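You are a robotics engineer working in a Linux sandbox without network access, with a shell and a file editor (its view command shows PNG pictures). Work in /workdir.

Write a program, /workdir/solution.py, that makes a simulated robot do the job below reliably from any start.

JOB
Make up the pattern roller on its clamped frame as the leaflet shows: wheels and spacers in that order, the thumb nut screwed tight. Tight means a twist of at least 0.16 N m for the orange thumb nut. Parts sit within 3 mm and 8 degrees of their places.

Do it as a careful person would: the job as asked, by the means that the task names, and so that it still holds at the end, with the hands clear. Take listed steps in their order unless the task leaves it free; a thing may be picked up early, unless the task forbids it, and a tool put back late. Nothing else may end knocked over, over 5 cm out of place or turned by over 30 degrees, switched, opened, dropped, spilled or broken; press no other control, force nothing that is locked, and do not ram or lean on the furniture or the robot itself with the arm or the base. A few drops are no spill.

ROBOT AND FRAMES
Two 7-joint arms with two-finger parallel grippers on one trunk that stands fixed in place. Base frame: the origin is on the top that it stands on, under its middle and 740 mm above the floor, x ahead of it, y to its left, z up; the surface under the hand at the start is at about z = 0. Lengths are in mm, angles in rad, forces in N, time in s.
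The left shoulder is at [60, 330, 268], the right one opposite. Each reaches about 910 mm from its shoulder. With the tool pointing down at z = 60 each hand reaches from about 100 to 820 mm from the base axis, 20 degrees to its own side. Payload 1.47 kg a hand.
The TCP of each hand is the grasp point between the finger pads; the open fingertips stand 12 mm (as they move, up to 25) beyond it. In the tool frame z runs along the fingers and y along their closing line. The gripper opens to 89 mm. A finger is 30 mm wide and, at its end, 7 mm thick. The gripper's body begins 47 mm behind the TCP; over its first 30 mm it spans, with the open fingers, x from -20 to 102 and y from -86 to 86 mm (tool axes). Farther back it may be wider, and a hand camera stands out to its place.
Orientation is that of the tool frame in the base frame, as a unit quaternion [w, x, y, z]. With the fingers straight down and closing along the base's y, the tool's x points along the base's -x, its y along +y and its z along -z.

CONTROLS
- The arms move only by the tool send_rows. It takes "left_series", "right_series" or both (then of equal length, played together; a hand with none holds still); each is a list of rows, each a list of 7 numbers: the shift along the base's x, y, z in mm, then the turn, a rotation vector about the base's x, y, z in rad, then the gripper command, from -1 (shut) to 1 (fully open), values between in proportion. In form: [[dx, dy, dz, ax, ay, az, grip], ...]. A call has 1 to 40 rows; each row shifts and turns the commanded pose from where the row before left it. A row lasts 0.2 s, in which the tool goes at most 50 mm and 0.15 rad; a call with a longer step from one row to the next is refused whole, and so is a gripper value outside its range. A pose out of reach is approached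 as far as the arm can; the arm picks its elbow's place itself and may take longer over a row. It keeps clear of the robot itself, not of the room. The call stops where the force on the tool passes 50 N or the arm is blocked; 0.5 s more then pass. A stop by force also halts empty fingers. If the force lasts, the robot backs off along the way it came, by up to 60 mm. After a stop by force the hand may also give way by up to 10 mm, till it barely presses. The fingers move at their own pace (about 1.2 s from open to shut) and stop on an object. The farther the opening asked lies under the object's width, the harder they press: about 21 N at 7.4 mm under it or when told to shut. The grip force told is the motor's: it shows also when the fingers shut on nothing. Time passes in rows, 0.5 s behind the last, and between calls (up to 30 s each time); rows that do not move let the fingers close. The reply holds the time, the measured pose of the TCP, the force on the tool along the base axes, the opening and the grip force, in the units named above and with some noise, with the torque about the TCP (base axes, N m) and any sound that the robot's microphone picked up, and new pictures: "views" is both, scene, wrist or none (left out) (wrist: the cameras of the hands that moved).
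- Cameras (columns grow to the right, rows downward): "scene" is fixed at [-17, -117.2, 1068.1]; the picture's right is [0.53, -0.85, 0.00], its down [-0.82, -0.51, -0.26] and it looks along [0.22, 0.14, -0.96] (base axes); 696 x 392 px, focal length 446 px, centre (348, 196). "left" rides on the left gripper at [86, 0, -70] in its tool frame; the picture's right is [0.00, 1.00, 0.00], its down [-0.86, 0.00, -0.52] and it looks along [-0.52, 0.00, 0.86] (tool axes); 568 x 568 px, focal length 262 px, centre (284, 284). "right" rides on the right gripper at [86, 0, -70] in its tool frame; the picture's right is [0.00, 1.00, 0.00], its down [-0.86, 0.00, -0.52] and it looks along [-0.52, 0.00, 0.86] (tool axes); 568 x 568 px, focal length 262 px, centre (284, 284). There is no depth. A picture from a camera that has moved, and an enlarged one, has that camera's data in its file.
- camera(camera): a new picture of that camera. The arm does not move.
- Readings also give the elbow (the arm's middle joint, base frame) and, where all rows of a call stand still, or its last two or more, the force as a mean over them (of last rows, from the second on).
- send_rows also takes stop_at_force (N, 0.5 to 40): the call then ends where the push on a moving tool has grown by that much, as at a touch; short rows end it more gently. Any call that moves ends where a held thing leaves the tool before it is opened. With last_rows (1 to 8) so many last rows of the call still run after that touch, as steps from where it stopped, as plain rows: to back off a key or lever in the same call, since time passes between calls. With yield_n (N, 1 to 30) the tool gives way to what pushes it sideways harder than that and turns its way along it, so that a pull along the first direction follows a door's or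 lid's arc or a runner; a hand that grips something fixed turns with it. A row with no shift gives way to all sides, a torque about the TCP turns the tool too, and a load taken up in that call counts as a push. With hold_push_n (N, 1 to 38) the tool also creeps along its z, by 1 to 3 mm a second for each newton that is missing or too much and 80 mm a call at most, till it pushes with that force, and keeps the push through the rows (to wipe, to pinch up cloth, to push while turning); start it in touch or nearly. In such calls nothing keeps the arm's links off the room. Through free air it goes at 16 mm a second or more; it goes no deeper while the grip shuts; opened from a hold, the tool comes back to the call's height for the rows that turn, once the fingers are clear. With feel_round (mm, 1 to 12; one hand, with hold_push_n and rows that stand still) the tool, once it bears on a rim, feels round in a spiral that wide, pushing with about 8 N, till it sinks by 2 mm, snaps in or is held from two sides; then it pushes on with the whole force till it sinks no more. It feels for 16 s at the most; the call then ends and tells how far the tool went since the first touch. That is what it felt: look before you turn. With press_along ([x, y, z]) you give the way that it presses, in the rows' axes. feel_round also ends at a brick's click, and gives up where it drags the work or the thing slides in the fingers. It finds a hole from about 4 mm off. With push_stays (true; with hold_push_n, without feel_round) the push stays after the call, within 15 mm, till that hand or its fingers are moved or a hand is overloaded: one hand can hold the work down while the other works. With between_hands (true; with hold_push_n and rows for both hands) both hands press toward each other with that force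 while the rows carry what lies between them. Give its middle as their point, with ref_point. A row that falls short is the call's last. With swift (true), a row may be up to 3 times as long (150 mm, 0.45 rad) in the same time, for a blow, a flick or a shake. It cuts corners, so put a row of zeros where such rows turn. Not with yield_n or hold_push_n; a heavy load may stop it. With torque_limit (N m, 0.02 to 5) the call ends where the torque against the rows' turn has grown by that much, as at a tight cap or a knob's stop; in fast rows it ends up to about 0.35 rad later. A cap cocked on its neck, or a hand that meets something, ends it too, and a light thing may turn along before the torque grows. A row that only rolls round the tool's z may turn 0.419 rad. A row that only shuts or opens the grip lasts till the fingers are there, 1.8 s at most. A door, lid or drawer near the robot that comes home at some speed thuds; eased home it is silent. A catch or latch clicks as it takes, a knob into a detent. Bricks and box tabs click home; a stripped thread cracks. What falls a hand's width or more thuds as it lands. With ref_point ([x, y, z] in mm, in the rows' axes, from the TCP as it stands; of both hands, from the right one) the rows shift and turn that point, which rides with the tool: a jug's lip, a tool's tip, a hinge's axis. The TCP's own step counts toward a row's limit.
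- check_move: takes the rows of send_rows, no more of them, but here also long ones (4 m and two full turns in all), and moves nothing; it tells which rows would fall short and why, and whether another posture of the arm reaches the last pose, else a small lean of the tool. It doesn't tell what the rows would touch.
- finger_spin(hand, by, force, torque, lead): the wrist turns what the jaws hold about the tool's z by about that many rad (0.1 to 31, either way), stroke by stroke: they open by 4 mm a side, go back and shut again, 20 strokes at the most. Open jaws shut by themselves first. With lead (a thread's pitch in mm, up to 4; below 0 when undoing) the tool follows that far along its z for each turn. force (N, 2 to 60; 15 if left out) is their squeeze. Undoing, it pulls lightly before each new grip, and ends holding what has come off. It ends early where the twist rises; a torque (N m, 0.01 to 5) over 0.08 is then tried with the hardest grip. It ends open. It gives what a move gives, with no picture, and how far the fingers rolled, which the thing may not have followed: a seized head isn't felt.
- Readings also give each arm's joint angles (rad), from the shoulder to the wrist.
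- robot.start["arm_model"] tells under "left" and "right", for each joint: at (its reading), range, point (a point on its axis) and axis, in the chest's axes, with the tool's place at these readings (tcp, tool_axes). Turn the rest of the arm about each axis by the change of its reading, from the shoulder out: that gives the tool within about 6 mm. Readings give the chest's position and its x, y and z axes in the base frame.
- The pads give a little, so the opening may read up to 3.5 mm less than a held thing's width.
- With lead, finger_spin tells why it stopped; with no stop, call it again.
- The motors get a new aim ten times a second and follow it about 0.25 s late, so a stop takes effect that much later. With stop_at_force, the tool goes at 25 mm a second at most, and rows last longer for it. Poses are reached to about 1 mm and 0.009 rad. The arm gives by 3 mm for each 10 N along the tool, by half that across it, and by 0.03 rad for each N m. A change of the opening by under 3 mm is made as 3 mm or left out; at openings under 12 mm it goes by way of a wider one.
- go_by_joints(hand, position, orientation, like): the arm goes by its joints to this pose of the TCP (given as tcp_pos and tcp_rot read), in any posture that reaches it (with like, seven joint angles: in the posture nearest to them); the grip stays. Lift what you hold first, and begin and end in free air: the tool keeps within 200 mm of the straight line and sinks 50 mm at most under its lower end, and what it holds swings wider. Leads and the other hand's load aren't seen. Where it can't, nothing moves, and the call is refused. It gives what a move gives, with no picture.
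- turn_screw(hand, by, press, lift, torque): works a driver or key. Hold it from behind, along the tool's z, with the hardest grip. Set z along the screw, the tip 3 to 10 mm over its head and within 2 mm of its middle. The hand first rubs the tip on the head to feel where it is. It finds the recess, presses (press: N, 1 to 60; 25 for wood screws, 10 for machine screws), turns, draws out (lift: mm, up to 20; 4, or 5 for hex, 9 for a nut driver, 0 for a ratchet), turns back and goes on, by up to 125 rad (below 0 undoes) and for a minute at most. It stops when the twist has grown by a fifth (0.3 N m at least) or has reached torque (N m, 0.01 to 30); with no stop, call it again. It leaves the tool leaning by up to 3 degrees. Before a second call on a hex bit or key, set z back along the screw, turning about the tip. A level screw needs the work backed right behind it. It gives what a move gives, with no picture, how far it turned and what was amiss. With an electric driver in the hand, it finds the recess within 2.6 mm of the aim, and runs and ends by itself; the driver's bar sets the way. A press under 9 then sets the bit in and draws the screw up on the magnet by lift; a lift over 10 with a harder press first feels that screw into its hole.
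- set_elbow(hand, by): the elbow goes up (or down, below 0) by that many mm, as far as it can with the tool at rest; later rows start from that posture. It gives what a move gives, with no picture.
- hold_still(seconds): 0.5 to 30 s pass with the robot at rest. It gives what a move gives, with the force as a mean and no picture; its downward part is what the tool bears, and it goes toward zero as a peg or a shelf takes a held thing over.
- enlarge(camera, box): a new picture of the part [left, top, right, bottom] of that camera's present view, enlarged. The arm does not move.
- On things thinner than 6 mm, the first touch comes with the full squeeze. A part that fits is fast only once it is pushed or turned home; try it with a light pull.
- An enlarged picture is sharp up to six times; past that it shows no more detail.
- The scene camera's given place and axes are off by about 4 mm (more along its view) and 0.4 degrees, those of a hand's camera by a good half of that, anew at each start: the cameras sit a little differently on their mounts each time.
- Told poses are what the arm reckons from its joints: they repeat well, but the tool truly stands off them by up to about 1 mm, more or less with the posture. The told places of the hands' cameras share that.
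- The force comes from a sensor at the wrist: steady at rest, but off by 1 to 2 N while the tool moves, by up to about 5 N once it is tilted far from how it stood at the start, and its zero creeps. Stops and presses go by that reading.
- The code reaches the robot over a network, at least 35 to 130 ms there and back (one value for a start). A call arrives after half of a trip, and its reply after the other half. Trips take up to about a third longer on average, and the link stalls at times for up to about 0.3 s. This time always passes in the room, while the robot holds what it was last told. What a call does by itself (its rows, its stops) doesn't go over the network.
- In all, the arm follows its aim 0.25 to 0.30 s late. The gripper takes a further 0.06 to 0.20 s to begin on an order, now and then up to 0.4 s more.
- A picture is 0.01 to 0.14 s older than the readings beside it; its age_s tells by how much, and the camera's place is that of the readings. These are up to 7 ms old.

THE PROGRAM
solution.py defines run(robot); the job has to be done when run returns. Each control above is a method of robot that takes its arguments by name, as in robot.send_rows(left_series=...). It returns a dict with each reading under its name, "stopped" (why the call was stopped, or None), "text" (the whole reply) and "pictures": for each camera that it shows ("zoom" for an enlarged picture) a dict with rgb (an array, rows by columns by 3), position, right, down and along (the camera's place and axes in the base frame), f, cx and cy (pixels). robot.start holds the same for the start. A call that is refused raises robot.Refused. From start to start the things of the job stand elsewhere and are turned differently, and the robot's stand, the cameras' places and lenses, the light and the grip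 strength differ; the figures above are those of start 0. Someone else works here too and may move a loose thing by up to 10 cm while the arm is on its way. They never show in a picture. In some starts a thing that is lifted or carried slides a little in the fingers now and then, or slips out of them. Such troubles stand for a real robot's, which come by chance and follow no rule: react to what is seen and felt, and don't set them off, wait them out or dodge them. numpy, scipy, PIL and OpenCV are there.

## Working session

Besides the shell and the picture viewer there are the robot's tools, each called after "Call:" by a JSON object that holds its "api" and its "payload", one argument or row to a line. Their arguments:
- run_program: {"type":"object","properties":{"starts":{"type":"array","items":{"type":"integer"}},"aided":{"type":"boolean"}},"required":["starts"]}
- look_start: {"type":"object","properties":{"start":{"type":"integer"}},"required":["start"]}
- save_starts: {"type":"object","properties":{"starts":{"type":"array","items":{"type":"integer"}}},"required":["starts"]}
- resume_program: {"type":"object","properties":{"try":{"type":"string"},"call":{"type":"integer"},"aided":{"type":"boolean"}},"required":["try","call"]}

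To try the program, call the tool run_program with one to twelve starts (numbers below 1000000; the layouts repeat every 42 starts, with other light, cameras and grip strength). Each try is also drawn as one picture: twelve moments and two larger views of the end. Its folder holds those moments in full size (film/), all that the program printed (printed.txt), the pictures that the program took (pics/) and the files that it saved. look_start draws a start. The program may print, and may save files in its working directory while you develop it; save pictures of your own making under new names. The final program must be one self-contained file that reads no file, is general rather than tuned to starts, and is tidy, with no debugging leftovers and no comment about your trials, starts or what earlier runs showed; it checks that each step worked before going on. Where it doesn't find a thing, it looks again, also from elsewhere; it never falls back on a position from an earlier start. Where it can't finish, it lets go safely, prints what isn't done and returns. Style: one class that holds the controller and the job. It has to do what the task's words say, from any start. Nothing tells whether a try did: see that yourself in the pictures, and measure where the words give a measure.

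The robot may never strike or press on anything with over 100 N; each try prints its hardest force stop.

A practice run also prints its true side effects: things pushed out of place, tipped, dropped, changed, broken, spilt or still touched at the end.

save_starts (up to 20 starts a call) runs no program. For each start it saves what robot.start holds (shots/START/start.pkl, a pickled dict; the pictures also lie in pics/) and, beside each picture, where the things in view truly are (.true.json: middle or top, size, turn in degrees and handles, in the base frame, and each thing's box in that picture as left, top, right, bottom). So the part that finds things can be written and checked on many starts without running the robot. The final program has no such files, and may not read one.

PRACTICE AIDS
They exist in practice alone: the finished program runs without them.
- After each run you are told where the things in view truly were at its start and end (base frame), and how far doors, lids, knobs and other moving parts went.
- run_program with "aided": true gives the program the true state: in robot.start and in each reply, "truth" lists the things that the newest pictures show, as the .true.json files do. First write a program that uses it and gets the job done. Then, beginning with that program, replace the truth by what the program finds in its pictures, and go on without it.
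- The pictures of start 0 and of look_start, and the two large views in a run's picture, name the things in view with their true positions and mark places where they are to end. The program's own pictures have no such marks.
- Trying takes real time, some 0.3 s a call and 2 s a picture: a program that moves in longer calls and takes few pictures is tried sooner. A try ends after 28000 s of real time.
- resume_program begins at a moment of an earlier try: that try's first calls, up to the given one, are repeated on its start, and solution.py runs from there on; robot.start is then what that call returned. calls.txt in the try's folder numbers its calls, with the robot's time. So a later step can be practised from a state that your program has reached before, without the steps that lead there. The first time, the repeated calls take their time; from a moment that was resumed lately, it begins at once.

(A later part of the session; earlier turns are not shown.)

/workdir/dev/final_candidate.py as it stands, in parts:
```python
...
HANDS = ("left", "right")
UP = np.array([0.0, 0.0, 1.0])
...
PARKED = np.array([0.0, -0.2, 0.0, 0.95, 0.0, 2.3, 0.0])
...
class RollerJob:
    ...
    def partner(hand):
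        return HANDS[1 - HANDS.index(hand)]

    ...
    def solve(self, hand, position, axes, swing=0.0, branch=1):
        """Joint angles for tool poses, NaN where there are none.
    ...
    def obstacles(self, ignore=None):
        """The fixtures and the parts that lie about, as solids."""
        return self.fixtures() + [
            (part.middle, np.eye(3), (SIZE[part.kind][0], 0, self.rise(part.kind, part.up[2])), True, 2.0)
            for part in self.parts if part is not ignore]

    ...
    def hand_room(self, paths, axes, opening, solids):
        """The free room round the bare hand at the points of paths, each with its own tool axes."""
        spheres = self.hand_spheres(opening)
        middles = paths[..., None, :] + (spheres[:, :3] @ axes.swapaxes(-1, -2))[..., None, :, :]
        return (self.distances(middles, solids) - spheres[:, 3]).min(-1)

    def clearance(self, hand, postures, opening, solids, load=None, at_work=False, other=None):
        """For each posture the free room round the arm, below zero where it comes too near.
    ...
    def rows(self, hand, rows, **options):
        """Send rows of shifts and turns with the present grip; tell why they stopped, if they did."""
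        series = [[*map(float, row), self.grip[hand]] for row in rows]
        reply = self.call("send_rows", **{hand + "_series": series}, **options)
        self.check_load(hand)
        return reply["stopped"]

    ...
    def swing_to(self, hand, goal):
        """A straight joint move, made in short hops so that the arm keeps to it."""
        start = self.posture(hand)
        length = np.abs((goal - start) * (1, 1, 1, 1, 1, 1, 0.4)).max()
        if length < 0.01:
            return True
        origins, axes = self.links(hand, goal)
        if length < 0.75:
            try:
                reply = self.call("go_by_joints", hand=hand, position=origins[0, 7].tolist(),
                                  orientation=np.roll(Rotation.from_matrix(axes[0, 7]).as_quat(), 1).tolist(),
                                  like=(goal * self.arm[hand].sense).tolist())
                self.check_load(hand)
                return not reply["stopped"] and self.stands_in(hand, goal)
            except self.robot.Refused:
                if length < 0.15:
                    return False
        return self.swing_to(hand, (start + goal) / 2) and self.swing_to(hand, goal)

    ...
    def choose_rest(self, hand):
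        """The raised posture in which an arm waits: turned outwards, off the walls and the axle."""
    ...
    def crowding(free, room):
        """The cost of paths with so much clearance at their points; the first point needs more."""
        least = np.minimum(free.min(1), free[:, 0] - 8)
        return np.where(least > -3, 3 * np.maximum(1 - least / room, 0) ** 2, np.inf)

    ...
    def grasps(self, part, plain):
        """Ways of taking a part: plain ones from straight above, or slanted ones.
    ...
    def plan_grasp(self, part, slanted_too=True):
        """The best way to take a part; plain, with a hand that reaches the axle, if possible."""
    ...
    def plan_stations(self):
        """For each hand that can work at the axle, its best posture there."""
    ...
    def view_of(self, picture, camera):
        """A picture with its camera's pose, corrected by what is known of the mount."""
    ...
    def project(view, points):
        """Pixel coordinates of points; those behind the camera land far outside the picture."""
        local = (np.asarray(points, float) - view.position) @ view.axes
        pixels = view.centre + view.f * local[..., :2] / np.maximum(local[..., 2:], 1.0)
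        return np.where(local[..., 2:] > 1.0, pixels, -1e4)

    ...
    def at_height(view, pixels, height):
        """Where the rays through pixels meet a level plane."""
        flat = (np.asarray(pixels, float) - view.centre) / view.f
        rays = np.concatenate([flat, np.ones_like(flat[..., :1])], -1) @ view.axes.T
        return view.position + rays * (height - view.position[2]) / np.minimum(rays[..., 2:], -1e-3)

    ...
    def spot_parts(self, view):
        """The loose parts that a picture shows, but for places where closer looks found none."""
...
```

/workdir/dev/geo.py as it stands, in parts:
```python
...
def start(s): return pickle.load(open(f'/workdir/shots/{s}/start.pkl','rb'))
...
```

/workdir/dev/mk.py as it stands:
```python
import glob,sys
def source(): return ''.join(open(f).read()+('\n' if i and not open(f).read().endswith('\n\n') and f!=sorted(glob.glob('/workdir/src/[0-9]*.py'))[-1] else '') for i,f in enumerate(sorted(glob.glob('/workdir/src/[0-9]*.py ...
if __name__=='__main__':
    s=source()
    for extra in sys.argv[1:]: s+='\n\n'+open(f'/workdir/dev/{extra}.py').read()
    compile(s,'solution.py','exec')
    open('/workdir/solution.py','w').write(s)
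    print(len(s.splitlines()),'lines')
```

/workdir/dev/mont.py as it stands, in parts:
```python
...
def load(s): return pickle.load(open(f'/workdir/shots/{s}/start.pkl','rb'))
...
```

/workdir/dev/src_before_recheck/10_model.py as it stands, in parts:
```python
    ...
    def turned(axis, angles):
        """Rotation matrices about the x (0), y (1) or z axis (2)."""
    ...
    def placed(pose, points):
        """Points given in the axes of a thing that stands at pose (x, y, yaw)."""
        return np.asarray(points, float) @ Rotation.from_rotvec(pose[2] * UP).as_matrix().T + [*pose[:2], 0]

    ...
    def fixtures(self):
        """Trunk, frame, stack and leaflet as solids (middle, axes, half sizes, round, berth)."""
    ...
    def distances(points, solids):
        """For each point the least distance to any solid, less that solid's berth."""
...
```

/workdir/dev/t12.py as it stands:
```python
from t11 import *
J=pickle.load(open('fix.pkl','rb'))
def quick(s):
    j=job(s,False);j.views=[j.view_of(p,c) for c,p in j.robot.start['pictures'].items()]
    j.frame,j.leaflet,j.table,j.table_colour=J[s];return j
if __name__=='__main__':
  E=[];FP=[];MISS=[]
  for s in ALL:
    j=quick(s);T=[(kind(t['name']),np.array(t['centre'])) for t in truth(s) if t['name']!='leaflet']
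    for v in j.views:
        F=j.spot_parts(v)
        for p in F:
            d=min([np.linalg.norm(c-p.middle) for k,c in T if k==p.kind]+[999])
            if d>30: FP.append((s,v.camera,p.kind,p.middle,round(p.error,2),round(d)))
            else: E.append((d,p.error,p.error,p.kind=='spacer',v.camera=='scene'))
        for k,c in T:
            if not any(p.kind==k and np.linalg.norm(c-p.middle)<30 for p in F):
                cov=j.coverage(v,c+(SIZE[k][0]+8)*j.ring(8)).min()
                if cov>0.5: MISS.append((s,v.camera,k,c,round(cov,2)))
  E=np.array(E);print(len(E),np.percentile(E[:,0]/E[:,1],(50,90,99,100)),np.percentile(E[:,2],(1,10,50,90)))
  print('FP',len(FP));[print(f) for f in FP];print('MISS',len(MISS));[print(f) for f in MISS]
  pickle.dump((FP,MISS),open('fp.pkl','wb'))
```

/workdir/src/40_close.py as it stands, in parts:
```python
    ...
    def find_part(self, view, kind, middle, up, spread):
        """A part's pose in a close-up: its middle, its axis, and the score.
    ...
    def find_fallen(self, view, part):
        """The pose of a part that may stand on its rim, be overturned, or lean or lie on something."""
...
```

View /workdir/runs/033_start1026/film.png

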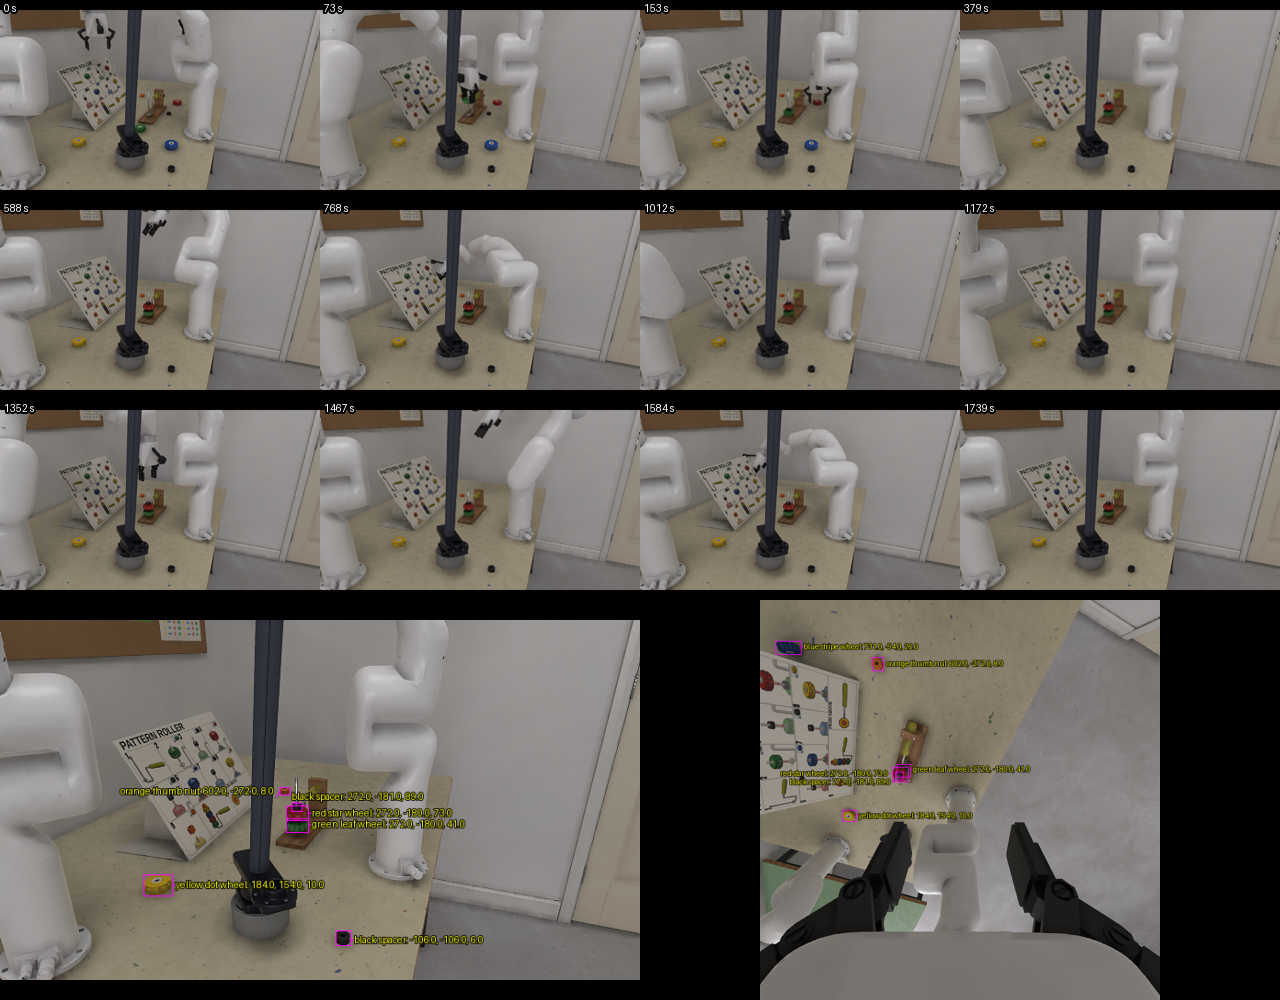

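View /workdir/runs/033_start1025/film.png

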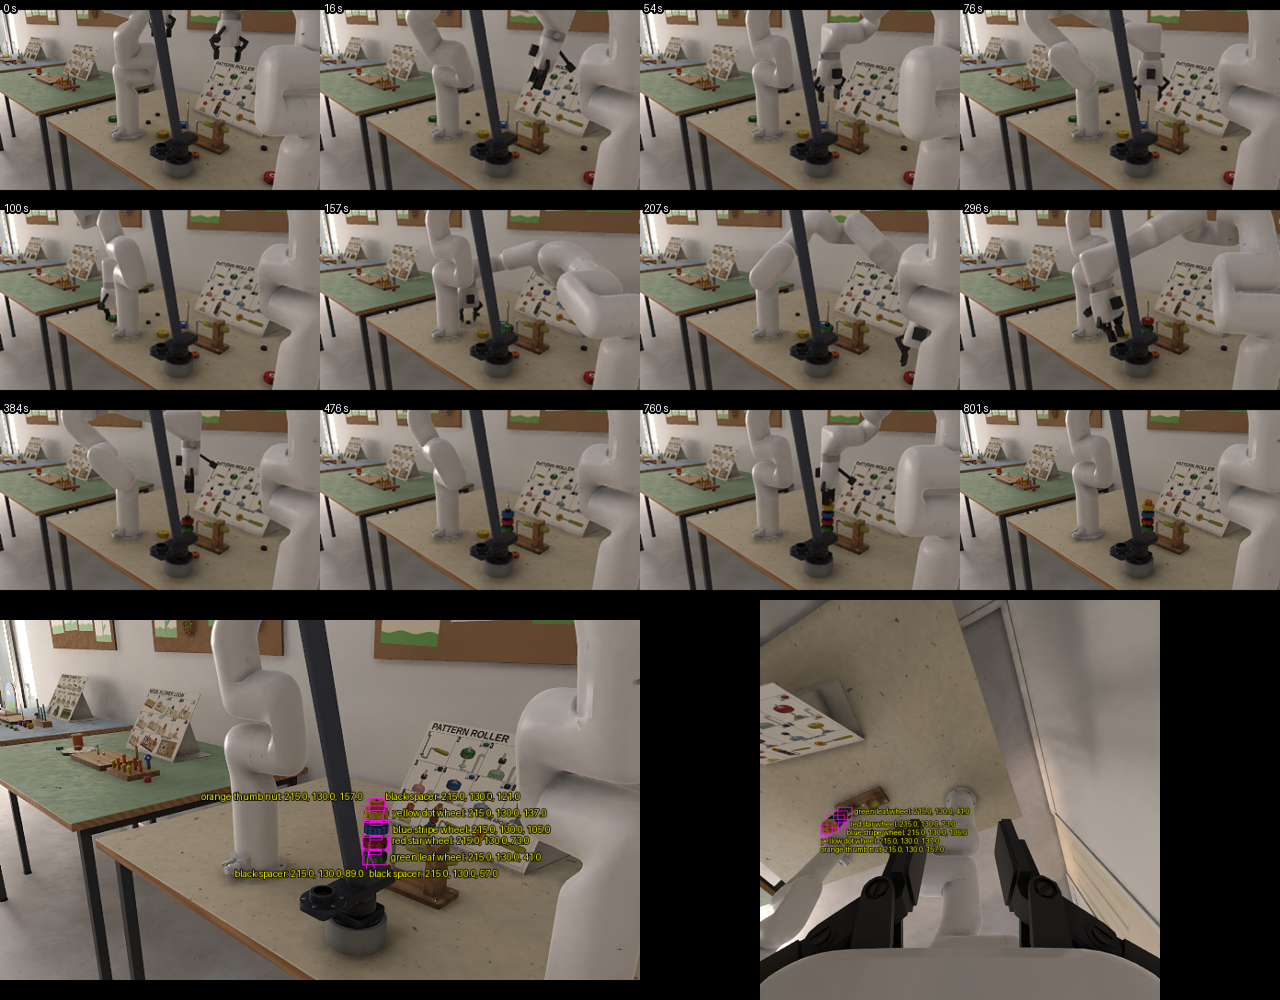

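```bash
cd /workdir && grep -n -i -E "stop|force" runs/033_start1025/calls.txt | head; head -3 runs/033_start1025/calls.txt; cat runs/033_start1025/printed.txt; echo; awk '{printf "%s | ", $0; if (NR%5==0) print ""}' runs/033_start1026/calls.txt | sed 's/go_by_joints/go/g; s/send_rows/rows/g; s/ s / /g' | sed -n 25,62p; ls runs/033_start1026/pics | wc -l
```

```text
1 3.2 s go_by_joints
2 5.4 s go_by_joints
3 7.5 s go_by_joints
The nut took a twist of 0.21 N m.
Done: the axle holds green, spacer, red, spacer, blue, spacer, yellow and the tight nut.

121 174.1 enlarge | 122 175.8 rows | 123 177.4 go | 124 178.8 go | 125 179.0 camera | 
126 179.2 enlarge | 127 181.8 rows | 128 183.2 rows | 129 184.3 rows | 130 185.8 rows | 
131 189.0 rows | 132 190.6 go | 133 192.1 go | 134 192.3 enlarge | 135 193.9 rows | 
136 195.2 rows | 137 196.3 rows | 138 197.5 rows | 139 200.8 rows | 140 202.0 rows | 
141 207.1 rows | 142 207.9 go | 143 208.1 enlarge | 144 210.9 rows | 145 215.3 go | 
146 216.8 go | 147 218.4 go | 148 219.9 go | 149 221.4 go | 150 223.0 go | 
151 224.6 go | 152 226.2 go | 153 227.8 go | 154 228.0 camera | 155 228.2 enlarge | 
156 231.0 rows | 157 232.4 rows | 158 233.5 rows | 159 235.7 rows | 160 238.9 rows | 
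161 266.3 go | 162 268.3 go | 163 269.7 go | 164 271.1 go | 165 272.7 go | 
166 274.1 go | 167 275.8 rows | 168 277.2 go | 169 278.6 go | 170 278.7 enlarge | 
171 281.6 go | 172 281.7 enlarge | 173 284.6 go | 174 287.1 go | 175 287.2 enlarge | 
176 287.7 camera | 177 287.9 camera | 178 288.1 camera | 179 293.0 rows | 180 295.7 go | 
181 297.2 go | 182 298.6 go | 183 300.0 go | 184 301.7 go | 185 301.9 camera | 
186 302.1 enlarge | 187 316.4 camera | 188 316.6 camera | 189 320.2 camera | 190 320.4 camera | 
191 324.1 camera | 192 324.3 camera | 193 324.5 camera | 194 328.9 rows | 195 330.1 go | 
196 330.2 camera | 197 330.4 enlarge | 198 339.3 camera | 199 339.5 camera | 200 339.7 camera | 
201 342.6 go | 202 344.4 go | 203 346.6 go | 204 347.9 go | 205 349.2 go | 
206 350.5 go | 207 350.7 camera | 208 353.2 go | 209 354.5 go | 210 355.8 go | 
211 357.1 go | 212 360.0 go | 213 362.1 go | 214 362.3 camera | 215 364.9 go | 
216 367.0 go | 217 369.2 go | 218 370.6 go | 219 372.0 go | 220 374.1 go | 
221 374.2 camera | 222 376.7 go | 223 378.1 go | 224 379.4 go | 225 380.9 go | 
226 382.3 go | 227 383.7 go | 228 383.8 camera | 229 386.4 go | 230 387.8 go | 
231 394.3 go | 232 396.1 go | 233 398.1 go | 234 399.4 go | 235 401.4 go | 
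236 404.2 go | 237 406.9 go | 238 409.3 go | 239 409.4 camera | 240 418.2 go | 
241 419.6 go | 242 421.2 go | 243 423.5 go | 244 426.0 go | 245 427.9 go | 
246 429.7 go | 247 431.1 go | 248 432.5 go | 249 433.9 go | 250 435.3 go | 
251 436.8 go | 252 439.0 go | 253 440.6 go | 254 442.4 go | 255 442.5 camera | 
256 452.2 go | 257 454.5 go | 258 456.1 go | 259 458.3 go | 260 460.5 go | 
261 461.8 go | 262 463.1 go | 263 464.4 go | 264 466.0 go | 265 468.5 go | 
266 468.6 camera | 267 477.9 go | 268 480.6 go | 269 483.0 go | 270 484.3 go | 
271 485.5 go | 272 487.5 go | 273 489.5 go | 274 490.9 go | 275 492.1 go | 
276 494.2 go | 277 495.5 go | 278 495.6 camera | 279 497.8 go | 280 500.2 go | 
281 500.3 camera | 282 503.3 go | 283 505.8 go | 284 507.4 go | 285 509.5 go | 
286 511.0 go | 287 511.1 camera | 288 513.9 go | 289 515.0 go | 290 515.2 camera | 
291 517.2 go | 292 519.4 go | 293 521.1 go | 294 522.7 go | 295 525.1 go | 
296 527.3 go | 297 529.0 go | 298 529.1 camera | 299 530.6 go | 300 531.9 go | 
301 534.4 go | 302 536.0 go | 303 536.2 enlarge | 304 539.1 go | 305 539.3 enlarge | 
306 542.2 go | 307 544.7 go | 308 544.8 enlarge | 309 545.4 camera | 310 545.5 camera | 
482
```

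```bash
cd /workdir && ls runs/033_start1026/pics | grep png | sed -n 28,52p | tr '\n' ' '; ls dev; ls runs/033_start1025/pics | grep png | tr '\n' ' '
```

```text
116_zoom.png 118_zoom.png 119_right.png 125_right.png 126_zoom.png 136_zoom.png 146_zoom.png 150_right.png 151_zoom.png 160_zoom.png 171_zoom.png 183_right.png 184_zoom.png 201_zoom.png 204_zoom.png 207_zoom.png 208_scene.png 209_right.png 210_left.png 217_right.png 218_zoom.png 219_scene.png 220_right.png 221_scene.png 222_right.png _cur.py
a.txt
aid1.py
b.txt
base.py
col.py
drop.py
e1.py
e2.py
e3.py
e4.py
e5.py
e6.py
e7.py
ed.py
ev.sh
final_candidate.py
fix.pkl
fp.pkl
geo.py
hard0.pkl
hard100.pkl
inhand.py
kin.py
lg.sh
m1.py
mk.py
mont.py
near.py
nuts.pkl
off.py
ov1.py
ov2.py
ov3.py
ov4.py
ov5.py
probe1.py
probe2.py
probe3.py
probe4.py
probe5.py
sl.py
sm.py
src_before_recheck
src_before_rrt
src_before_upset
t1.py
t10.py
t11.py
t11.txt
t12.py
t13.py
t14.py
t15.py
t16.py
t17.py
t18.py
t19.py
t2.py
t20.py
t21.py
t22.py
t23.py
t24.py
t25.py
t26.py
t27.py
t28.py
t29.py
t3.py
t30.py
t4.py
t5.py
t6.py
t7.py
t8.py
t9.py
t_wide.py
tab.py
trace.py
zs.py
000_left.png 000_right.png 000_scene.png 008_scene.png 009_right.png 010_left.png 014_left.png 017_left.png 020_left.png 022_left.png 025_left.png 036_zoom.png 039_zoom.png 041_zoom.png 044_zoom.png 047_zoom.png 049_zoom.png 050_right.png 064_zoom.png 066_zoom.png 068_zoom.png 071_zoom.png 074_zoom.png 076_zoom.png 077_left.png 084_left.png 085_zoom.png 101_zoom.png 113_zoom.png 122_right.png 123_zoom.png 135_zoom.png 146_zoom.png 155_left.png 156_zoom.png 179_right.png 180_zoom.png 189_zoom.png 200_zoom.png 209_right.png 210_zoom.png 224_left.png 225_zoom.png 234_left.png 241_left.png 242_zoom.png 256_zoom.png 267_zoom.png 277_right.png 278_zoom.png 287_zoom.png 298_zoom.png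 302_right.png 303_zoom.png 310_zoom.png 321_zoom.png 337_left.png 338_zoom.png 355_zoom.png 365_zoom.png 378_right.png 379_zoom.png 396_right.png 397_zoom.png 406_zoom.png 417_zoom.png 420_zoom.png 435_zoom.png 
```

```bash
cd /workdir && python3 - <<'E'
import cv2,glob,numpy as np,os
d='runs/033_start1026/pics/'
fs=sorted(glob.glob(d+'*.png'))
i=[k for k,f in enumerate(fs) if '217_right' in f][0]
sel=[d+'209_right.png']+fs[i:i+14]
print([os.path.basename(f) for f in sel])
ims=[]
for f in sel:
    if 'scene' in f: continue
    im=cv2.resize(cv2.imread(f),(400,400));cv2.putText(im,os.path.basename(f),(5,20),0,0.6,(255,0,255),2);ims.append(im)
ims=(ims+[0*ims[0]]*12)[:12]
cv2.imwrite('/tmp/m1026.png',np.vstack([np.hstack(ims[k:k+4]) for k in (0,4,8)]))
E
```

```text
['209_right.png', '217_right.png', '218_zoom.png', '219_scene.png', '220_right.png', '221_scene.png', '222_right.png', '223_scene.png', '224_right.png', '225_left.png', '228_right.png', '229_zoom.png', '230_scene.png', '231_right.png', '232_left.png']
```

View /tmp/m1026.png

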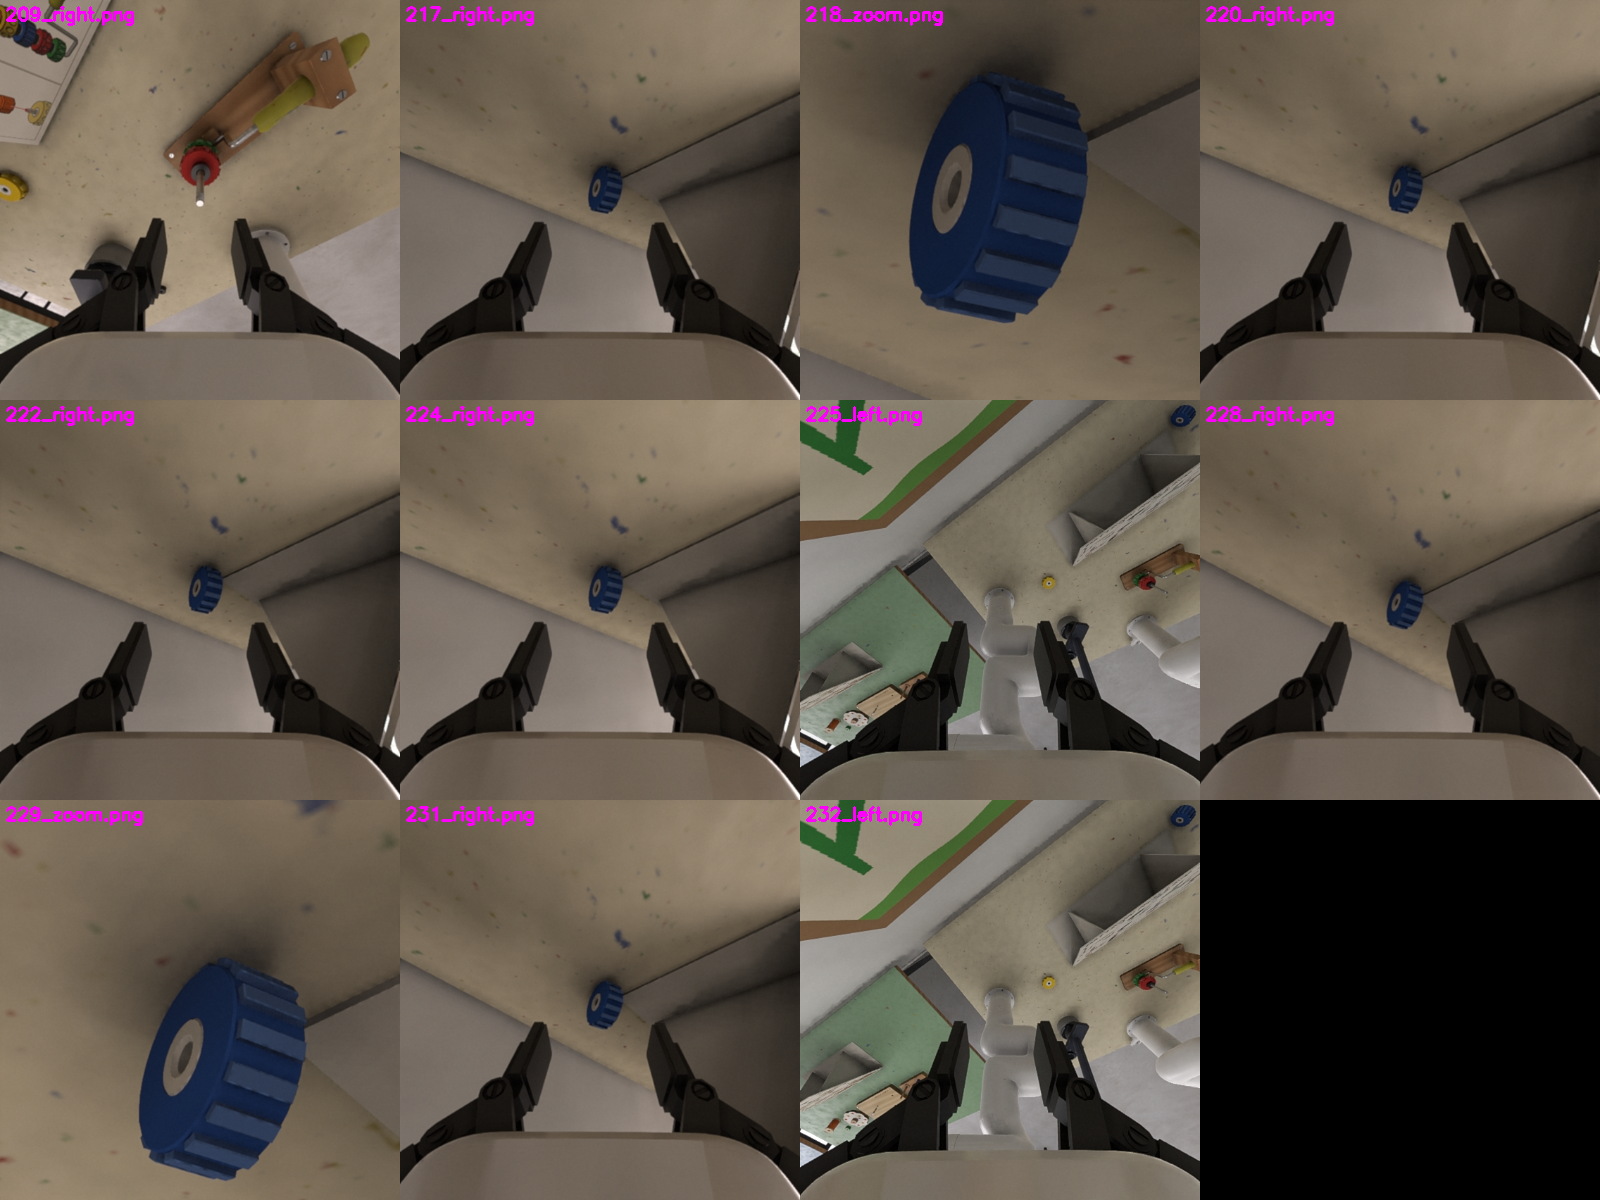

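```bash
cd /workdir && cat dev/off.py; sed -n 1,40p dev/t30.py; cat runs/033_start1026/pics/218_zoom.json; ls shots | head -50 | tr '\n' ' '
```

```text
from geo import *
import time,sys,mk
open('/workdir/dev/_cur.py','w').write(mk.source())
from _cur import *
def job(s,look=True):
    st=start(s);j=RollerJob(Record(start=st,Refused=ValueError))
    if look:
        j.views=[j.view_of(p,c) for c,p in st['pictures'].items()]
        for c in st['pictures']: j.learn_table_colour(c)
        j.frame,fs=j.find_frame();j.leaflet,ls=j.find_leaflet();j.table=j.find_table()
    return j
ALL=sorted(int(x) for x in os.listdir('/workdir/shots'))
# carry statistics over all layouts
from t28 import *
seed=int(sys.argv[1]);R=[]
STAGES=((22, 90), (15, 200), (22, np.inf), (14, np.inf), (8, np.inf), (4, np.inf), (1, np.inf))
for s in range(int(sys.argv[2]),42,2):
    t0=time.time();j=setup(s,np.random.default_rng(s+seed) if seed else None);o=f'{s}'
    def go(h,q,tag):
        global o
        j.q[j.partner(h)]=j.rest[j.partner(h)]
        if j.load[h] is not None:
            for n,m in enumerate(STAGES):
                way=j.route(h,q,*m)
                if way is not None: break
            W=np.array([j.q[h]]+way);P=np.vstack([np.linspace(a,b,2+int(np.linalg.norm((a-b)*LEVERS)/20)) for a,b in zip(W,W[1:])])
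            org,ax=j.links(h,P);up=ax[:,7]@j.turned(1,-j.load[h].tilt)@-UP
            lean=np.arccos(np.clip(up[:,2],-1,1));z=org[:,7,2]
            R.append((n,len(way),len(P),lean.mean(),lean.max(),z.mean(),z.max(),j.table_margin(org[:,7]).min(),j.stations[h].postures[0] is q if h in j.stations else 0))
            if n or lean.max()>0.4: o+=f' [{tag} {n} {lean.max():.2f} {z.max():.0f}]'
            j.trail[h]+=way
        j.q[h]=q
    for k in 'green spacer red spacer blue spacer yellow nut'.split():
        P=sorted([p for p in j.parts if p.kind==k],key=lambda p:np.linalg.norm(p.middle[:2]-j.frame[:2]))
        if P:
            p=j.plan_grasp(P[0])
            if p is None: o+=f' NOPLAN {k} {P[0].middle}'
            else:
                h=p.hand;j.w[h]=p.opening;go(h,p.postures[0],k+' to');j.forget(P[0])
                j.load[h]=Record(kind=k,middle=(P[0].middle-p.path[-1])@p.axes,tilt=j.tilt_in_hand(P[0],p.axes));j.w[h]=2*SIZE[k][0]
                try: go(h,j.stations[h].postures[0] if p.direct else j.plan_relay(h).postures[0],k+('' if p.direct else ' relay'))
                except RuntimeError: o+=f' NORELAY {k}'
                j.load[h]=None
        j.stack+=[k]*(k!='nut')
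    print(o,round(time.time()-t0),flush=True)
R=np.array(R,float);print('stage hops len lean leanmax z zmax edge');print(np.percentile(R,(10,50,75,90,97,100),axis=0));print(R.mean(0))
{"position": [757.5, -229.4, 130.8], "right": [-0.9924, -0.1236, 0.0001], "down": [-0.0573, 0.4604, 0.8859], "along": [-0.1095, 0.879, -0.4639], "f": 1351.9, "cx": 240.1, "cy": 356.3, "age_s": 0.016}0 1 10 11 12 126 13 14 15 16 17 18 19 2 20 21 22 23 24 25 26 27 28 29 3 30 31 32 33 34 35 36 37 38 39 4 40 41 42 43 44 45 5 6 7 8 84 85 86 9 
```

Call:
{"api": "save_starts", "payload": {
  "starts": [1026,1025]
}}

```text
shots/1026: start.pkl, pics/000_scene.true.json, pics/000_right.true.json, pics/000_left.true.json
shots/1025: start.pkl, pics/000_scene.true.json, pics/000_right.true.json, pics/000_left.true.json
```

```bash
cd /workdir/dev && cat t28.py | head -30; cat > t31.py <<'E'
from t28 import *
import json
from PIL import Image
def pic(f):
    d=json.load(open(f+'.json'));d['rgb']=np.array(Image.open(f+'.png').convert('RGB'));return d
j=job(1026);print(j.frame,j.leaflet,j.table)
j.stack='green spacer red spacer'.split();j.fallen={'blue'}
for a,b in (('217_right','218_zoom'),('228_right','229_zoom')):
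    D='/workdir/runs/033_start1026/pics/'
    w=j.view_of(pic(D+a),'right');w.robot=(np.zeros((1,3))+5000,np.ones(1))
    ps=[p for p in j.spot_parts(w) if p.kind=='blue'];print(ps)
    v=j.view_of(pic(D+b),'right')
    part=Record(kind='blue',middle=np.array([731.,-54,26]),up=UP,error=20)
    if ps: part=ps[0]
    flat=j.at_height(v,j.project(v,part.middle),10)
    print(j.find_part(v,'blue',flat,UP,(15,15,0,0,0)))
    f=j.find_fallen(v,part);print(f, j.distances(f.middle[None],j.fixtures()))
print(np.array([731.,-54,0]-j.placed(j.leaflet,(0,0,0)))@j.turned(2,j.leaflet[2]))
E
python3 t31.py; grep -n -A16 "def fixtures" ../src/10_model.py
```

```text
from t12 import *
import copy
class Fake(RollerJob):
    def posture(s,h): return s.q[h]
    def opening(s,h): return s.w[h]
def setup(s,rng=None):
    j=quick(s);j.__class__=Fake;j.w={h:70. for h in HANDS};j.q={h:PARKED for h in HANDS}
    j.parts=[Record(kind=kind(t['name']),middle=np.array(t['centre']),up=UP,error=3) for t in truth(s) if t['name']!='leaflet']
    j.rest={h:j.choose_rest(h) for h in HANDS};j.q=dict(j.rest);j.stations=j.plan_stations()
    j.spots=j.spots[j.table_margin(j.spots)>0];j.unseen=np.zeros(len(j.spots));j.views=[]
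    if rng is not None:
        for p in j.parts:
            for _ in range(100):
                m=p.middle+np.append(rng.uniform(-90,90,2),0)
                if j.table_margin(m)>40 and j.distances(m[None],j.pedestals()+j.obstacles(p))[0]>SIZE[p.kind][0]+5: p.middle=m;break
    return j
def snapshot(j):
    d=copy.deepcopy({k:v for k,v in j.__dict__.items() if k not in('robot','state','lens','spots','unseen')});return d
def thaw(d):
    j=Fake.__new__(Fake);j.__dict__.update(copy.deepcopy(d));return j
if __name__=='__main__':
  seed=int(sys.argv[1]);Q=[]
  for s in range(42):
    t0=time.time();j=setup(s,np.random.default_rng(s+seed) if seed else None);o=f'{s}'
    def go(h,q,tag):
        global o
        for hh,qq in((j.partner(h),j.rest[j.partner(h)]),(h,q)):
            if np.allclose(j.q[hh],qq): continue
            way=j.route(hh,qq,22,90)
            if way is None: Q.append((f'{s} {tag} {hh}',snapshot(j),hh,qq));o+=f' [{tag} {hh[0]}]'
[ 273.74 -179.76    5.49] [425.38 -52.02   5.57] namespace(yaw=np.float64(5.456389669649042), low=array([-302.24, -279.42]), high=array([999.44, 665.09]))
[namespace(kind='blue', middle=array([725.62, -29.45,  10.  ]), up=array([0., 0., 1.]), error=np.float64(17.937492408885344))]
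namespace(middle=array([716.28, -17.73,  10.  ]), up=array([0., 0., 1.]), score=np.float64(0.21765212343462692))
namespace(middle=array([730.43, -55.21,  26.31]), up=array([ 0.95, -0.31, -0.03]), score=np.float64(0.58940786613616)) [25.52]
[namespace(kind='blue', middle=array([725.11, -35.28,  10.  ]), up=array([0., 0., 1.]), error=np.float64(15.645735727876739))]
namespace(middle=array([722.35, -25.87,  10.  ]), up=array([0., 0., 1.]), score=np.float64(0.2068170600239937))
namespace(middle=array([730.75, -55.96,  26.2 ]), up=array([ 0.95, -0.32, -0.02]), score=np.float64(0.6629846405686656)) [26.21]
[232.98 197.81   0.  ]
138:    def fixtures(self):
139-        """Trunk, frame, stack and leaflet as solids (middle, axes, half sizes, round, berth)."""
140-        solids = [(middle, self.turned(1, lean), half, is_round, 3.0) for middle, half, is_round, lean in TRUNK_SOLIDS]
141-        if self.frame is not None:
142-            solids += [(self.placed(self.frame, middle), self.turned(2, self.frame[2]), half, is_round, 2.0)
143-                       for middle, half, is_round in FRAME_SOLIDS]
144-            if self.stack:
145-                half = (self.stack_top() - COLLAR_TOP) / 2
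146-                solids.append(((*self.frame[:2], COLLAR_TOP + half), np.eye(3), (SIZE["red"][0], 0, half), True, 1.0))
147-        if self.leaflet is not None:
148-            turn = self.turned(2, self.leaflet[2])
149-            leaning = turn @ self.turned(0, -SHEET_LEAN)
150-            solids += [(self.placed(self.leaflet, self.on_sheet((0, SHEET_HEIGHT / 2))) + 20 * leaning[:, 1], leaning,
151-                        (SHEET_WIDTH / 2, 23, SHEET_HEIGHT / 2), False, 10.0),
152-                       (self.placed(self.leaflet, (0, 135, 70)), turn, (SHEET_WIDTH / 2 - 10, 58, 70), False, 8.0)]
153-        return solids
154-
```

```bash
cd /workdir && python3 - <<'E'
L=[l.split() for l in open('runs/033_start1025/calls.txt')]
t0=0;o=[]
for n,t,_,c in L:
    t=float(t);o.append(f"{n}{ {'go_by_joints':'g','send_rows':'r','camera':'C','enlarge':'Z'}.get(c,'S')}{t-t0:.1f}");t0=t
print(' '.join(o))
E
cd dev; cat > t32.py <<'E'
from t28 import *
j=job(1026);j.__class__=Fake;j.w={h:70. for h in HANDS};j.q={h:PARKED for h in HANDS}
j.frame=np.array([272,-180,5.49]);j.rest={h:j.choose_rest(h) for h in HANDS};j.q=dict(j.rest);j.stations=j.plan_stations()
j.stack='green spacer red spacer'.split();j.fallen={'blue'}
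up=np.array([.95,-.31,0]);up/=np.linalg.norm(up)
part=Record(kind='blue',middle=np.array([730.6,-55.5,26]),up=up,error=3);j.parts=[part]
print(j.plan_grasp(part))
axes,points,back,costs=j.grasps(part,False)
ends=part.middle-np.einsum("nij,nj->ni",axes,points)
paths=ends[:,None]+back[:,None]*np.array([[1.0],[0.7],[0.4],[0.15],[0.0]])
room=j.hand_room(paths,axes,66,j.obstacles(part));ok=np.isfinite(j.crowding(room,12))
print(len(axes),ok.sum())
tilt=np.arcsin(axes[:,2,0]);head=np.arctan2(axes[:,1,0],axes[:,0,0])
for h in np.unique(head.round(2)):
    m=ok&(head.round(2)==h)
    if m.any(): print(h,m.sum(),tilt[m].min(),tilt[m].max())
for hand in HANDS:
    for sw in (0,.6,-.6,1.3,-1.3,2.2,-2.2):
        for br in (1,-1):
            q=j.solve(hand,paths[ok],axes[ok][:,None],sw,br);r=np.isfinite(q[...,0]).all(1)
            if r.any():
                c=j.clearance(hand,q[r].reshape(-1,7),66,j.obstacles(part),at_work=True,other=j.rest[j.partner(hand)]).reshape(-1,5).min(1)
                print(hand,sw,br,r.sum(),c.max())
E
python3 t32.py
```

```text
1g3.2 2g2.2 3g2.1 4g1.4 5g1.5 6C0.1 7C0.1 8C0.1 9g3.4 10g1.5 11C0.1 12g3.3 13g1.4 14C0.1 15g3.0 16C0.1 17g3.1 18C0.1 19g3.2 20C0.1 21r3.7 22g1.6 23g1.5 24g2.0 25g1.2 26g2.0 27g2.3 28g1.5 29Z0.1 30g2.8 31Z0.0 32g1.3 33Z0.0 34g2.1 35g1.6 36Z0.0 37g2.8 38Z0.0 39g1.3 40Z0.1 41C0.3 42r1.6 43g1.3 44g2.2 45g1.1 46g1.3 47g1.3 48g1.2 49g1.3 50g1.3 51g0.8 52Z0.1 53g2.7 54Z0.1 55g1.3 56Z0.0 57g2.8 58Z0.1 59g2.7 60Z0.1 61g1.3 62Z0.1 63C0.3 64r1.2 65g1.7 66g1.4 67g2.2 68g1.5 69C0.2 70Z0.1 71r2.6 72r1.3 73r2.1 74r2.1 75r3.3 76g13.9 77g1.2 78g1.5 79g1.2 80g1.5 81g1.6 82Z0.1 83r1.7 84r1.2 85r1.0 86r1.1 87r3.0 88r1.2 89r5.0 90g0.8 91g0.8 92Z0.1 93g2.5 94g1.3 95g1.3 96g1.2 97r2.2 98g2.3 99g1.7 100C0.1 101Z0.2 102r3.3 103r1.4 104r1.0 105r1.5 106r3.4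 107g1.3 108g1.4 109g1.4 110g1.0 111Z0.1 112r1.8 113r1.2 114r0.9 115r1.2 116r3.2 117r1.2 118r5.0 119g0.8 120g0.8 121Z0.1 122g9.0 123g1.4 124g2.0 125g1.2 126r1.0 127g2.4 128g1.5 129C0.1 130Z0.1 131r3.3 132r1.4 133r1.0 134r1.9 135r3.2 136g3.0 137g1.6 138r2.8 139r1.6 140r1.2 141r3.2 142g1.8 143g2.1 144g1.2 145r2.2 146g1.7 147g1.4 148g1.2 149g1.3 150C0.1 151Z0.1 152r2.5 153r1.4 154r1.2 155r2.1 156r3.4 157g1.5 158g0.9 159Z0.1 160r1.7 161r1.2 162r1.0 163r1.2 164r1.2 165r1.2 166r2.8 167g1.0 168g1.0 169Z0.0 170r4.2 171g4.8 172g1.5 173g1.9 174g0.9 175g1.2 176g1.2 177C0.1 178Z0.2 179g14.0 180g2.1 181g2.0 182g2.1 183g1.8 184g2.5 185r2.3 186g1.4 187g1.3 188g1.4 189g1.3 190C0.1 191Z0.1 192r2.6 193r1.3 194r1.0 195r1.4 196r1.6 197r3.2 198r0.8 199g1.9 200C0.1 201r1.0 202g1.4 203g1.3 204g1.4 205g1.4 206C0.0 207Z0.2 208r2.5 209r1.4 210r1.0 211r1.6 212r3.2 213g18.4 214g1.2 215g1.1 216g1.4 217g1.3 218g1.6 219Z0.1 220r1.7 221r1.3 222r0.9 223r1.2 224r3.2 225r1.2 226r5.0 227g0.8 228g0.8 229Z0.1 230g1.7 231g1.3 232g1.3 233g1.4 234r2.3 235g1.4 236g1.2 237g2.0 238g1.4 239C0.1 240Z0.1 241r3.4 242r1.3 243r1.2 244r1.9 245r3.2 246g1.2 247g1.0 248Z0.1 249r1.8 250r1.1 251r1.0 252r1.2 253r3.0 254r1.2 255r5.0 256g0.7 257g0.9 258Z0.0 259r1.7 260g1.2 261g1.2 262C0.1 263Z0.2 264r2.5 265r1.4 266r1.2 267r1.4 268r3.4 269g2.4 270Z0.0 271r1.8 272r2.0 273r1.0 274r1.1 275r2.5 276r0.8 277r4.0 278g0.9 279g1.0 280Z0.1 281g3.2 282g1.7 283r1.4 284g5.4 285g1.5 286g1.3 287g1.2 288g1.6 289g4.0 290g1.3 291g1.4 292g1.4 293g2.1 294g1.2 295C0.0 296Z0.1 297r2.6 298r1.4 299r1.0 300r2.0 301r3.2 302g14.6 303g1.2 304g1.3 305g1.3 306g1.2 307g1.5 308g1.5 309g1.2 310g1.4 311Z0.1 312r1.7 313r1.2 314r1.0 315r1.2 316r1.8 317r1.6 318r3.8 319g0.8 320g0.8 321Z0.0 322g4.7 323g1.3 324g1.3 325g1.2 326r1.6 327g2.7 328g1.4 329g1.6 330g1.5 331g1.4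 332g1.3 333C0.1 334Z0.1 335r2.6 336r1.4 337r1.0 338r1.3 339r3.2 340g4.5 341g1.7 342g2.2 343r3.5 344r1.6 345r1.2 346r3.4 347r1.1 348g2.0 349g1.2 350C0.1 351Z0.1 352r3.4 353r1.4 354r1.0 355r1.4 356r3.4 357g2.3 358g1.1 359Z0.1 360r1.6 361r1.2 362r1.0 363r1.3 364r5.5 365r2.2 366r1.2 367r2.3 368g2.0 369g0.8 370Z0.0 371g1.3 372g0.8 373Z0.0 374r1.3 375g0.7 376r2.6 377S65.1 378S63.1 379S25.1 380r1.4 381r1.2 382r1.2 383r2.8 384g2.0 385g1.0 386Z0.0 387g2.8 388g2.0 389g1.2
None
7056 1111
-0.32 490 -0.5493769684149302 -0.22278740865233815
2.83 621 0.5900375944657792 1.0990172216180916
```

```bash
cd /workdir && cat > solution.py <<'E'
def run(robot):
    print(robot.start.get("text"))
E
```

```text
(no output)
```

Call:
{"api": "resume_program", "payload": {
  "try": "033_start1025",
  "call": 195,
  "aided": true
}}

```text
start 1025: the program ran to its end; ended at 321 s after 0 calls; force stops 0; side effects: none; picture: runs/035_start1025/film.png
truly, at the start (base frame, mm): green leaf wheel middle [102.0, 499.0, 10.0], turned -13.0 degrees; black spacer middle [199.0, 353.0, 6.0], turned -34.0 degrees; red star wheel middle [157.0, -249.0, 10.0], turned -57.0 degrees; black spacer middle [305.0, 394.0, 6.0], turned 158.0 degrees; blue stripe wheel middle [285.0, 208.0, 10.0], turned 51.0 degrees; black spacer middle [335.0, -150.0, 6.0], turned 27.0 degrees; yellow dot wheel middle [148.0, 208.0, 10.0], turned 77.0 degrees; orange thumb nut middle [105.0, 7.0, 8.0], turned 166.0 degrees; leaflet middle [561.0, 85.0, 133.0], turned -100.0 degrees
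truly, at the end (base frame, mm): green leaf wheel middle [215.0, 130.0, 41.0], turned 100.0 degrees; black spacer middle [215.0, 130.0, 57.0], turned -12.0 degrees; red star wheel middle [215.0, 130.0, 73.0], turned -79.0 degrees; black spacer middle [247.0, 404.0, 6.0], turned 157.0 degrees; blue stripe wheel middle [285.0, 208.0, 10.0], turned 51.0 degrees; black spacer middle [335.0, -150.0, 6.0], turned 27.0 degrees; yellow dot wheel middle [148.0, 208.0, 10.0], turned 77.0 degrees; orange thumb nut middle [105.0, 7.0, 8.0], turned 166.0 degrees; leaflet middle [561.0, 85.0, 133.0], turned -100.0 degrees
t: 320.8
left_tcp_pos: [304.4, 394.3, 27.4]
left_tcp_rot: [0.0, 0.991, 0.131, -0.001]
left_force: [0.0, 0.1, 0.5]
left_mean force: [0.02, 0.18, 0.53]
left_ft_torque: [-0.01, 0.01, 0.01]
left_gripper_width: 0.0
left_grip_force: 22.3
left_joint angles: [-0.239, -0.244, -0.023, 3.012, -0.014, 0.374, 0.014]
left_elbow: [40.0, 326.0, 564.9]
right_tcp_pos: [307.6, -433.9, 629.9]
right_tcp_rot: [0.009, 0.979, -0.197, 0.043]
right_force: [-0.1, 0.2, 0.0]
right_mean force: [-0.17, 0.24, -0.11]
right_ft_torque: [-0.04, -0.02, -0.01]
right_gripper_width: 37.6
right_grip_force: 0.1
right_joint angles: [-0.485, -0.197, 0.058, 0.948, 0.019, 2.304, -0.017]
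right_elbow: [56.1, -324.9, 566.0]
left joints allow a turn about the tool's z of: [3.84, -3.316]
chest position: [0.0, -0.0, 267.7]
chest axes: [[1.0, 0.0, 0.0], [0.0, 1.0, 0.0], [0.0, 0.0, 1.0]]
```

```bash
cd /workdir && cat > solution.py <<'E'
def run(robot):
    print([(k, v) for k, v in robot.start.items() if "stop" in k or k.endswith(("tcp_pos", "_force"))])
E
ls runs/035_start1025; head -3 runs/035_start1025/calls.txt; wc -l runs/035_start1025/calls.txt
```

```text
calls.txt
film
film.png
printed.txt
solution.py
1 3.2 s go_by_joints
2 5.4 s go_by_joints
3 7.5 s go_by_joints
195 runs/035_start1025/calls.txt
```

Call:
{"api": "resume_program", "payload": {
  "try": "033_start1025",
  "call": 389,
  "aided": true
}}

```text
start 1025: the program ran to its end; ended at 794 s after 0 calls; force stops 0; side effects: none; picture: runs/036_start1025/film.png
truly, at the start (base frame, mm): green leaf wheel middle [102.0, 499.0, 10.0], turned -13.0 degrees; black spacer middle [199.0, 353.0, 6.0], turned -34.0 degrees; red star wheel middle [157.0, -249.0, 10.0], turned -57.0 degrees; black spacer middle [305.0, 394.0, 6.0], turned 158.0 degrees; blue stripe wheel middle [285.0, 208.0, 10.0], turned 51.0 degrees; black spacer middle [335.0, -150.0, 6.0], turned 27.0 degrees; yellow dot wheel middle [148.0, 208.0, 10.0], turned 77.0 degrees; orange thumb nut middle [105.0, 7.0, 8.0], turned 166.0 degrees; leaflet middle [561.0, 85.0, 133.0], turned -100.0 degrees
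truly, at the end (base frame, mm): green leaf wheel middle [215.0, 130.0, 41.0], turned 100.0 degrees; black spacer middle [215.0, 130.0, 57.0], turned -12.0 degrees; red star wheel middle [215.0, 130.0, 73.0], turned -79.0 degrees; black spacer middle [215.0, 130.0, 89.0], turned -60.0 degrees; blue stripe wheel middle [215.0, 130.0, 105.0], turned 58.0 degrees; black spacer middle [215.0, 130.0, 121.0], turned 63.0 degrees; yellow dot wheel middle [215.0, 130.0, 137.0], turned 38.0 degrees; orange thumb nut middle [215.0, 130.0, 157.0], turned 31.0 degrees
[('stopped', None), ('left_tcp_pos', [323.0, 383.3, 630.0]), ('left_force', [-0.6, 0.7, 0.6]), ('left_grip_force', 0.1), ('right_tcp_pos', [306.8, -434.2, 629.7]), ('right_force', [-0.3, 0.1, 0.0]), ('right_grip_force', 0.1)]
```

Call:
{"api": "resume_program", "payload": {
  "try": "033_start1025",
  "call": 272,
  "aided": true
}}

```text
start 1025: the program ran to its end; ended at 448 s after 0 calls; force stops 0; side effects: roll spacer2 is still touched; picture: runs/037_start1025/film.png
truly, at the start (base frame, mm): green leaf wheel middle [102.0, 499.0, 10.0], turned -13.0 degrees; black spacer middle [199.0, 353.0, 6.0], turned -34.0 degrees; red star wheel middle [157.0, -249.0, 10.0], turned -57.0 degrees; black spacer middle [305.0, 394.0, 6.0], turned 158.0 degrees; blue stripe wheel middle [285.0, 208.0, 10.0], turned 51.0 degrees; black spacer middle [335.0, -150.0, 6.0], turned 27.0 degrees; yellow dot wheel middle [148.0, 208.0, 10.0], turned 77.0 degrees; orange thumb nut middle [105.0, 7.0, 8.0], turned 166.0 degrees; leaflet middle [561.0, 85.0, 133.0], turned -100.0 degrees
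truly, at the end (base frame, mm): green leaf wheel middle [215.0, 130.0, 41.0], turned 100.0 degrees; black spacer middle [215.0, 130.0, 57.0], turned -12.0 degrees; red star wheel middle [215.0, 130.0, 73.0], turned -79.0 degrees; black spacer middle [215.0, 130.0, 89.0], turned -60.0 degrees; blue stripe wheel middle [215.0, 130.0, 105.0], turned 58.0 degrees; black spacer middle [215.0, 131.0, 178.0], turned 64.0 degrees; yellow dot wheel middle [148.0, 208.0, 10.0], turned 77.0 degrees; orange thumb nut middle [105.0, 7.0, 8.0], turned 166.0 degrees; leaflet middle [561.0, 85.0, 133.0], turned -100.0 degrees
[('stopped', None), ('left_tcp_pos', [323.0, 383.6, 629.8]), ('left_force', [0.0, 0.2, 0.8]), ('left_grip_force', 0.1), ('right_tcp_pos', [214.5, 130.4, 199.6]), ('right_force', [0.2, 0.3, -0.3]), ('right_grip_force', 28.5)]
```

Call:
{"api": "resume_program", "payload": {
  "try": "033_start1025",
  "call": 288,
  "aided": true
}}

```text
start 1025: the program ran to its end; ended at 476 s after 0 calls; force stops 0; side effects: none; picture: runs/038_start1025/film.png
truly, at the start (base frame, mm): green leaf wheel middle [102.0, 499.0, 10.0], turned -13.0 degrees; black spacer middle [199.0, 353.0, 6.0], turned -34.0 degrees; red star wheel middle [157.0, -249.0, 10.0], turned -57.0 degrees; black spacer middle [305.0, 394.0, 6.0], turned 158.0 degrees; blue stripe wheel middle [285.0, 208.0, 10.0], turned 51.0 degrees; black spacer middle [335.0, -150.0, 6.0], turned 27.0 degrees; yellow dot wheel middle [148.0, 208.0, 10.0], turned 77.0 degrees; orange thumb nut middle [105.0, 7.0, 8.0], turned 166.0 degrees; leaflet middle [561.0, 85.0, 133.0], turned -100.0 degrees
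truly, at the end (base frame, mm): green leaf wheel middle [215.0, 130.0, 41.0], turned 100.0 degrees; black spacer middle [215.0, 130.0, 57.0], turned -12.0 degrees; red star wheel middle [215.0, 130.0, 73.0], turned -79.0 degrees; black spacer middle [215.0, 130.0, 89.0], turned -60.0 degrees; blue stripe wheel middle [215.0, 130.0, 105.0], turned 58.0 degrees; black spacer middle [215.0, 130.0, 121.0], turned 64.0 degrees; yellow dot wheel middle [148.0, 208.0, 10.0], turned 77.0 degrees; orange thumb nut middle [105.0, 7.0, 8.0], turned 166.0 degrees
[('stopped', None), ('left_tcp_pos', [465.6, 113.9, 772.9]), ('left_force', [6.2, -0.6, -5.4]), ('left_grip_force', 0.1), ('right_tcp_pos', [306.8, -433.5, 629.3]), ('right_force', [0.2, 0.2, 0.1]), ('right_grip_force', 0.1)]
```

```bash
cd /workdir && python3 dev/mk.py trace
```

```text
1677 lines
```

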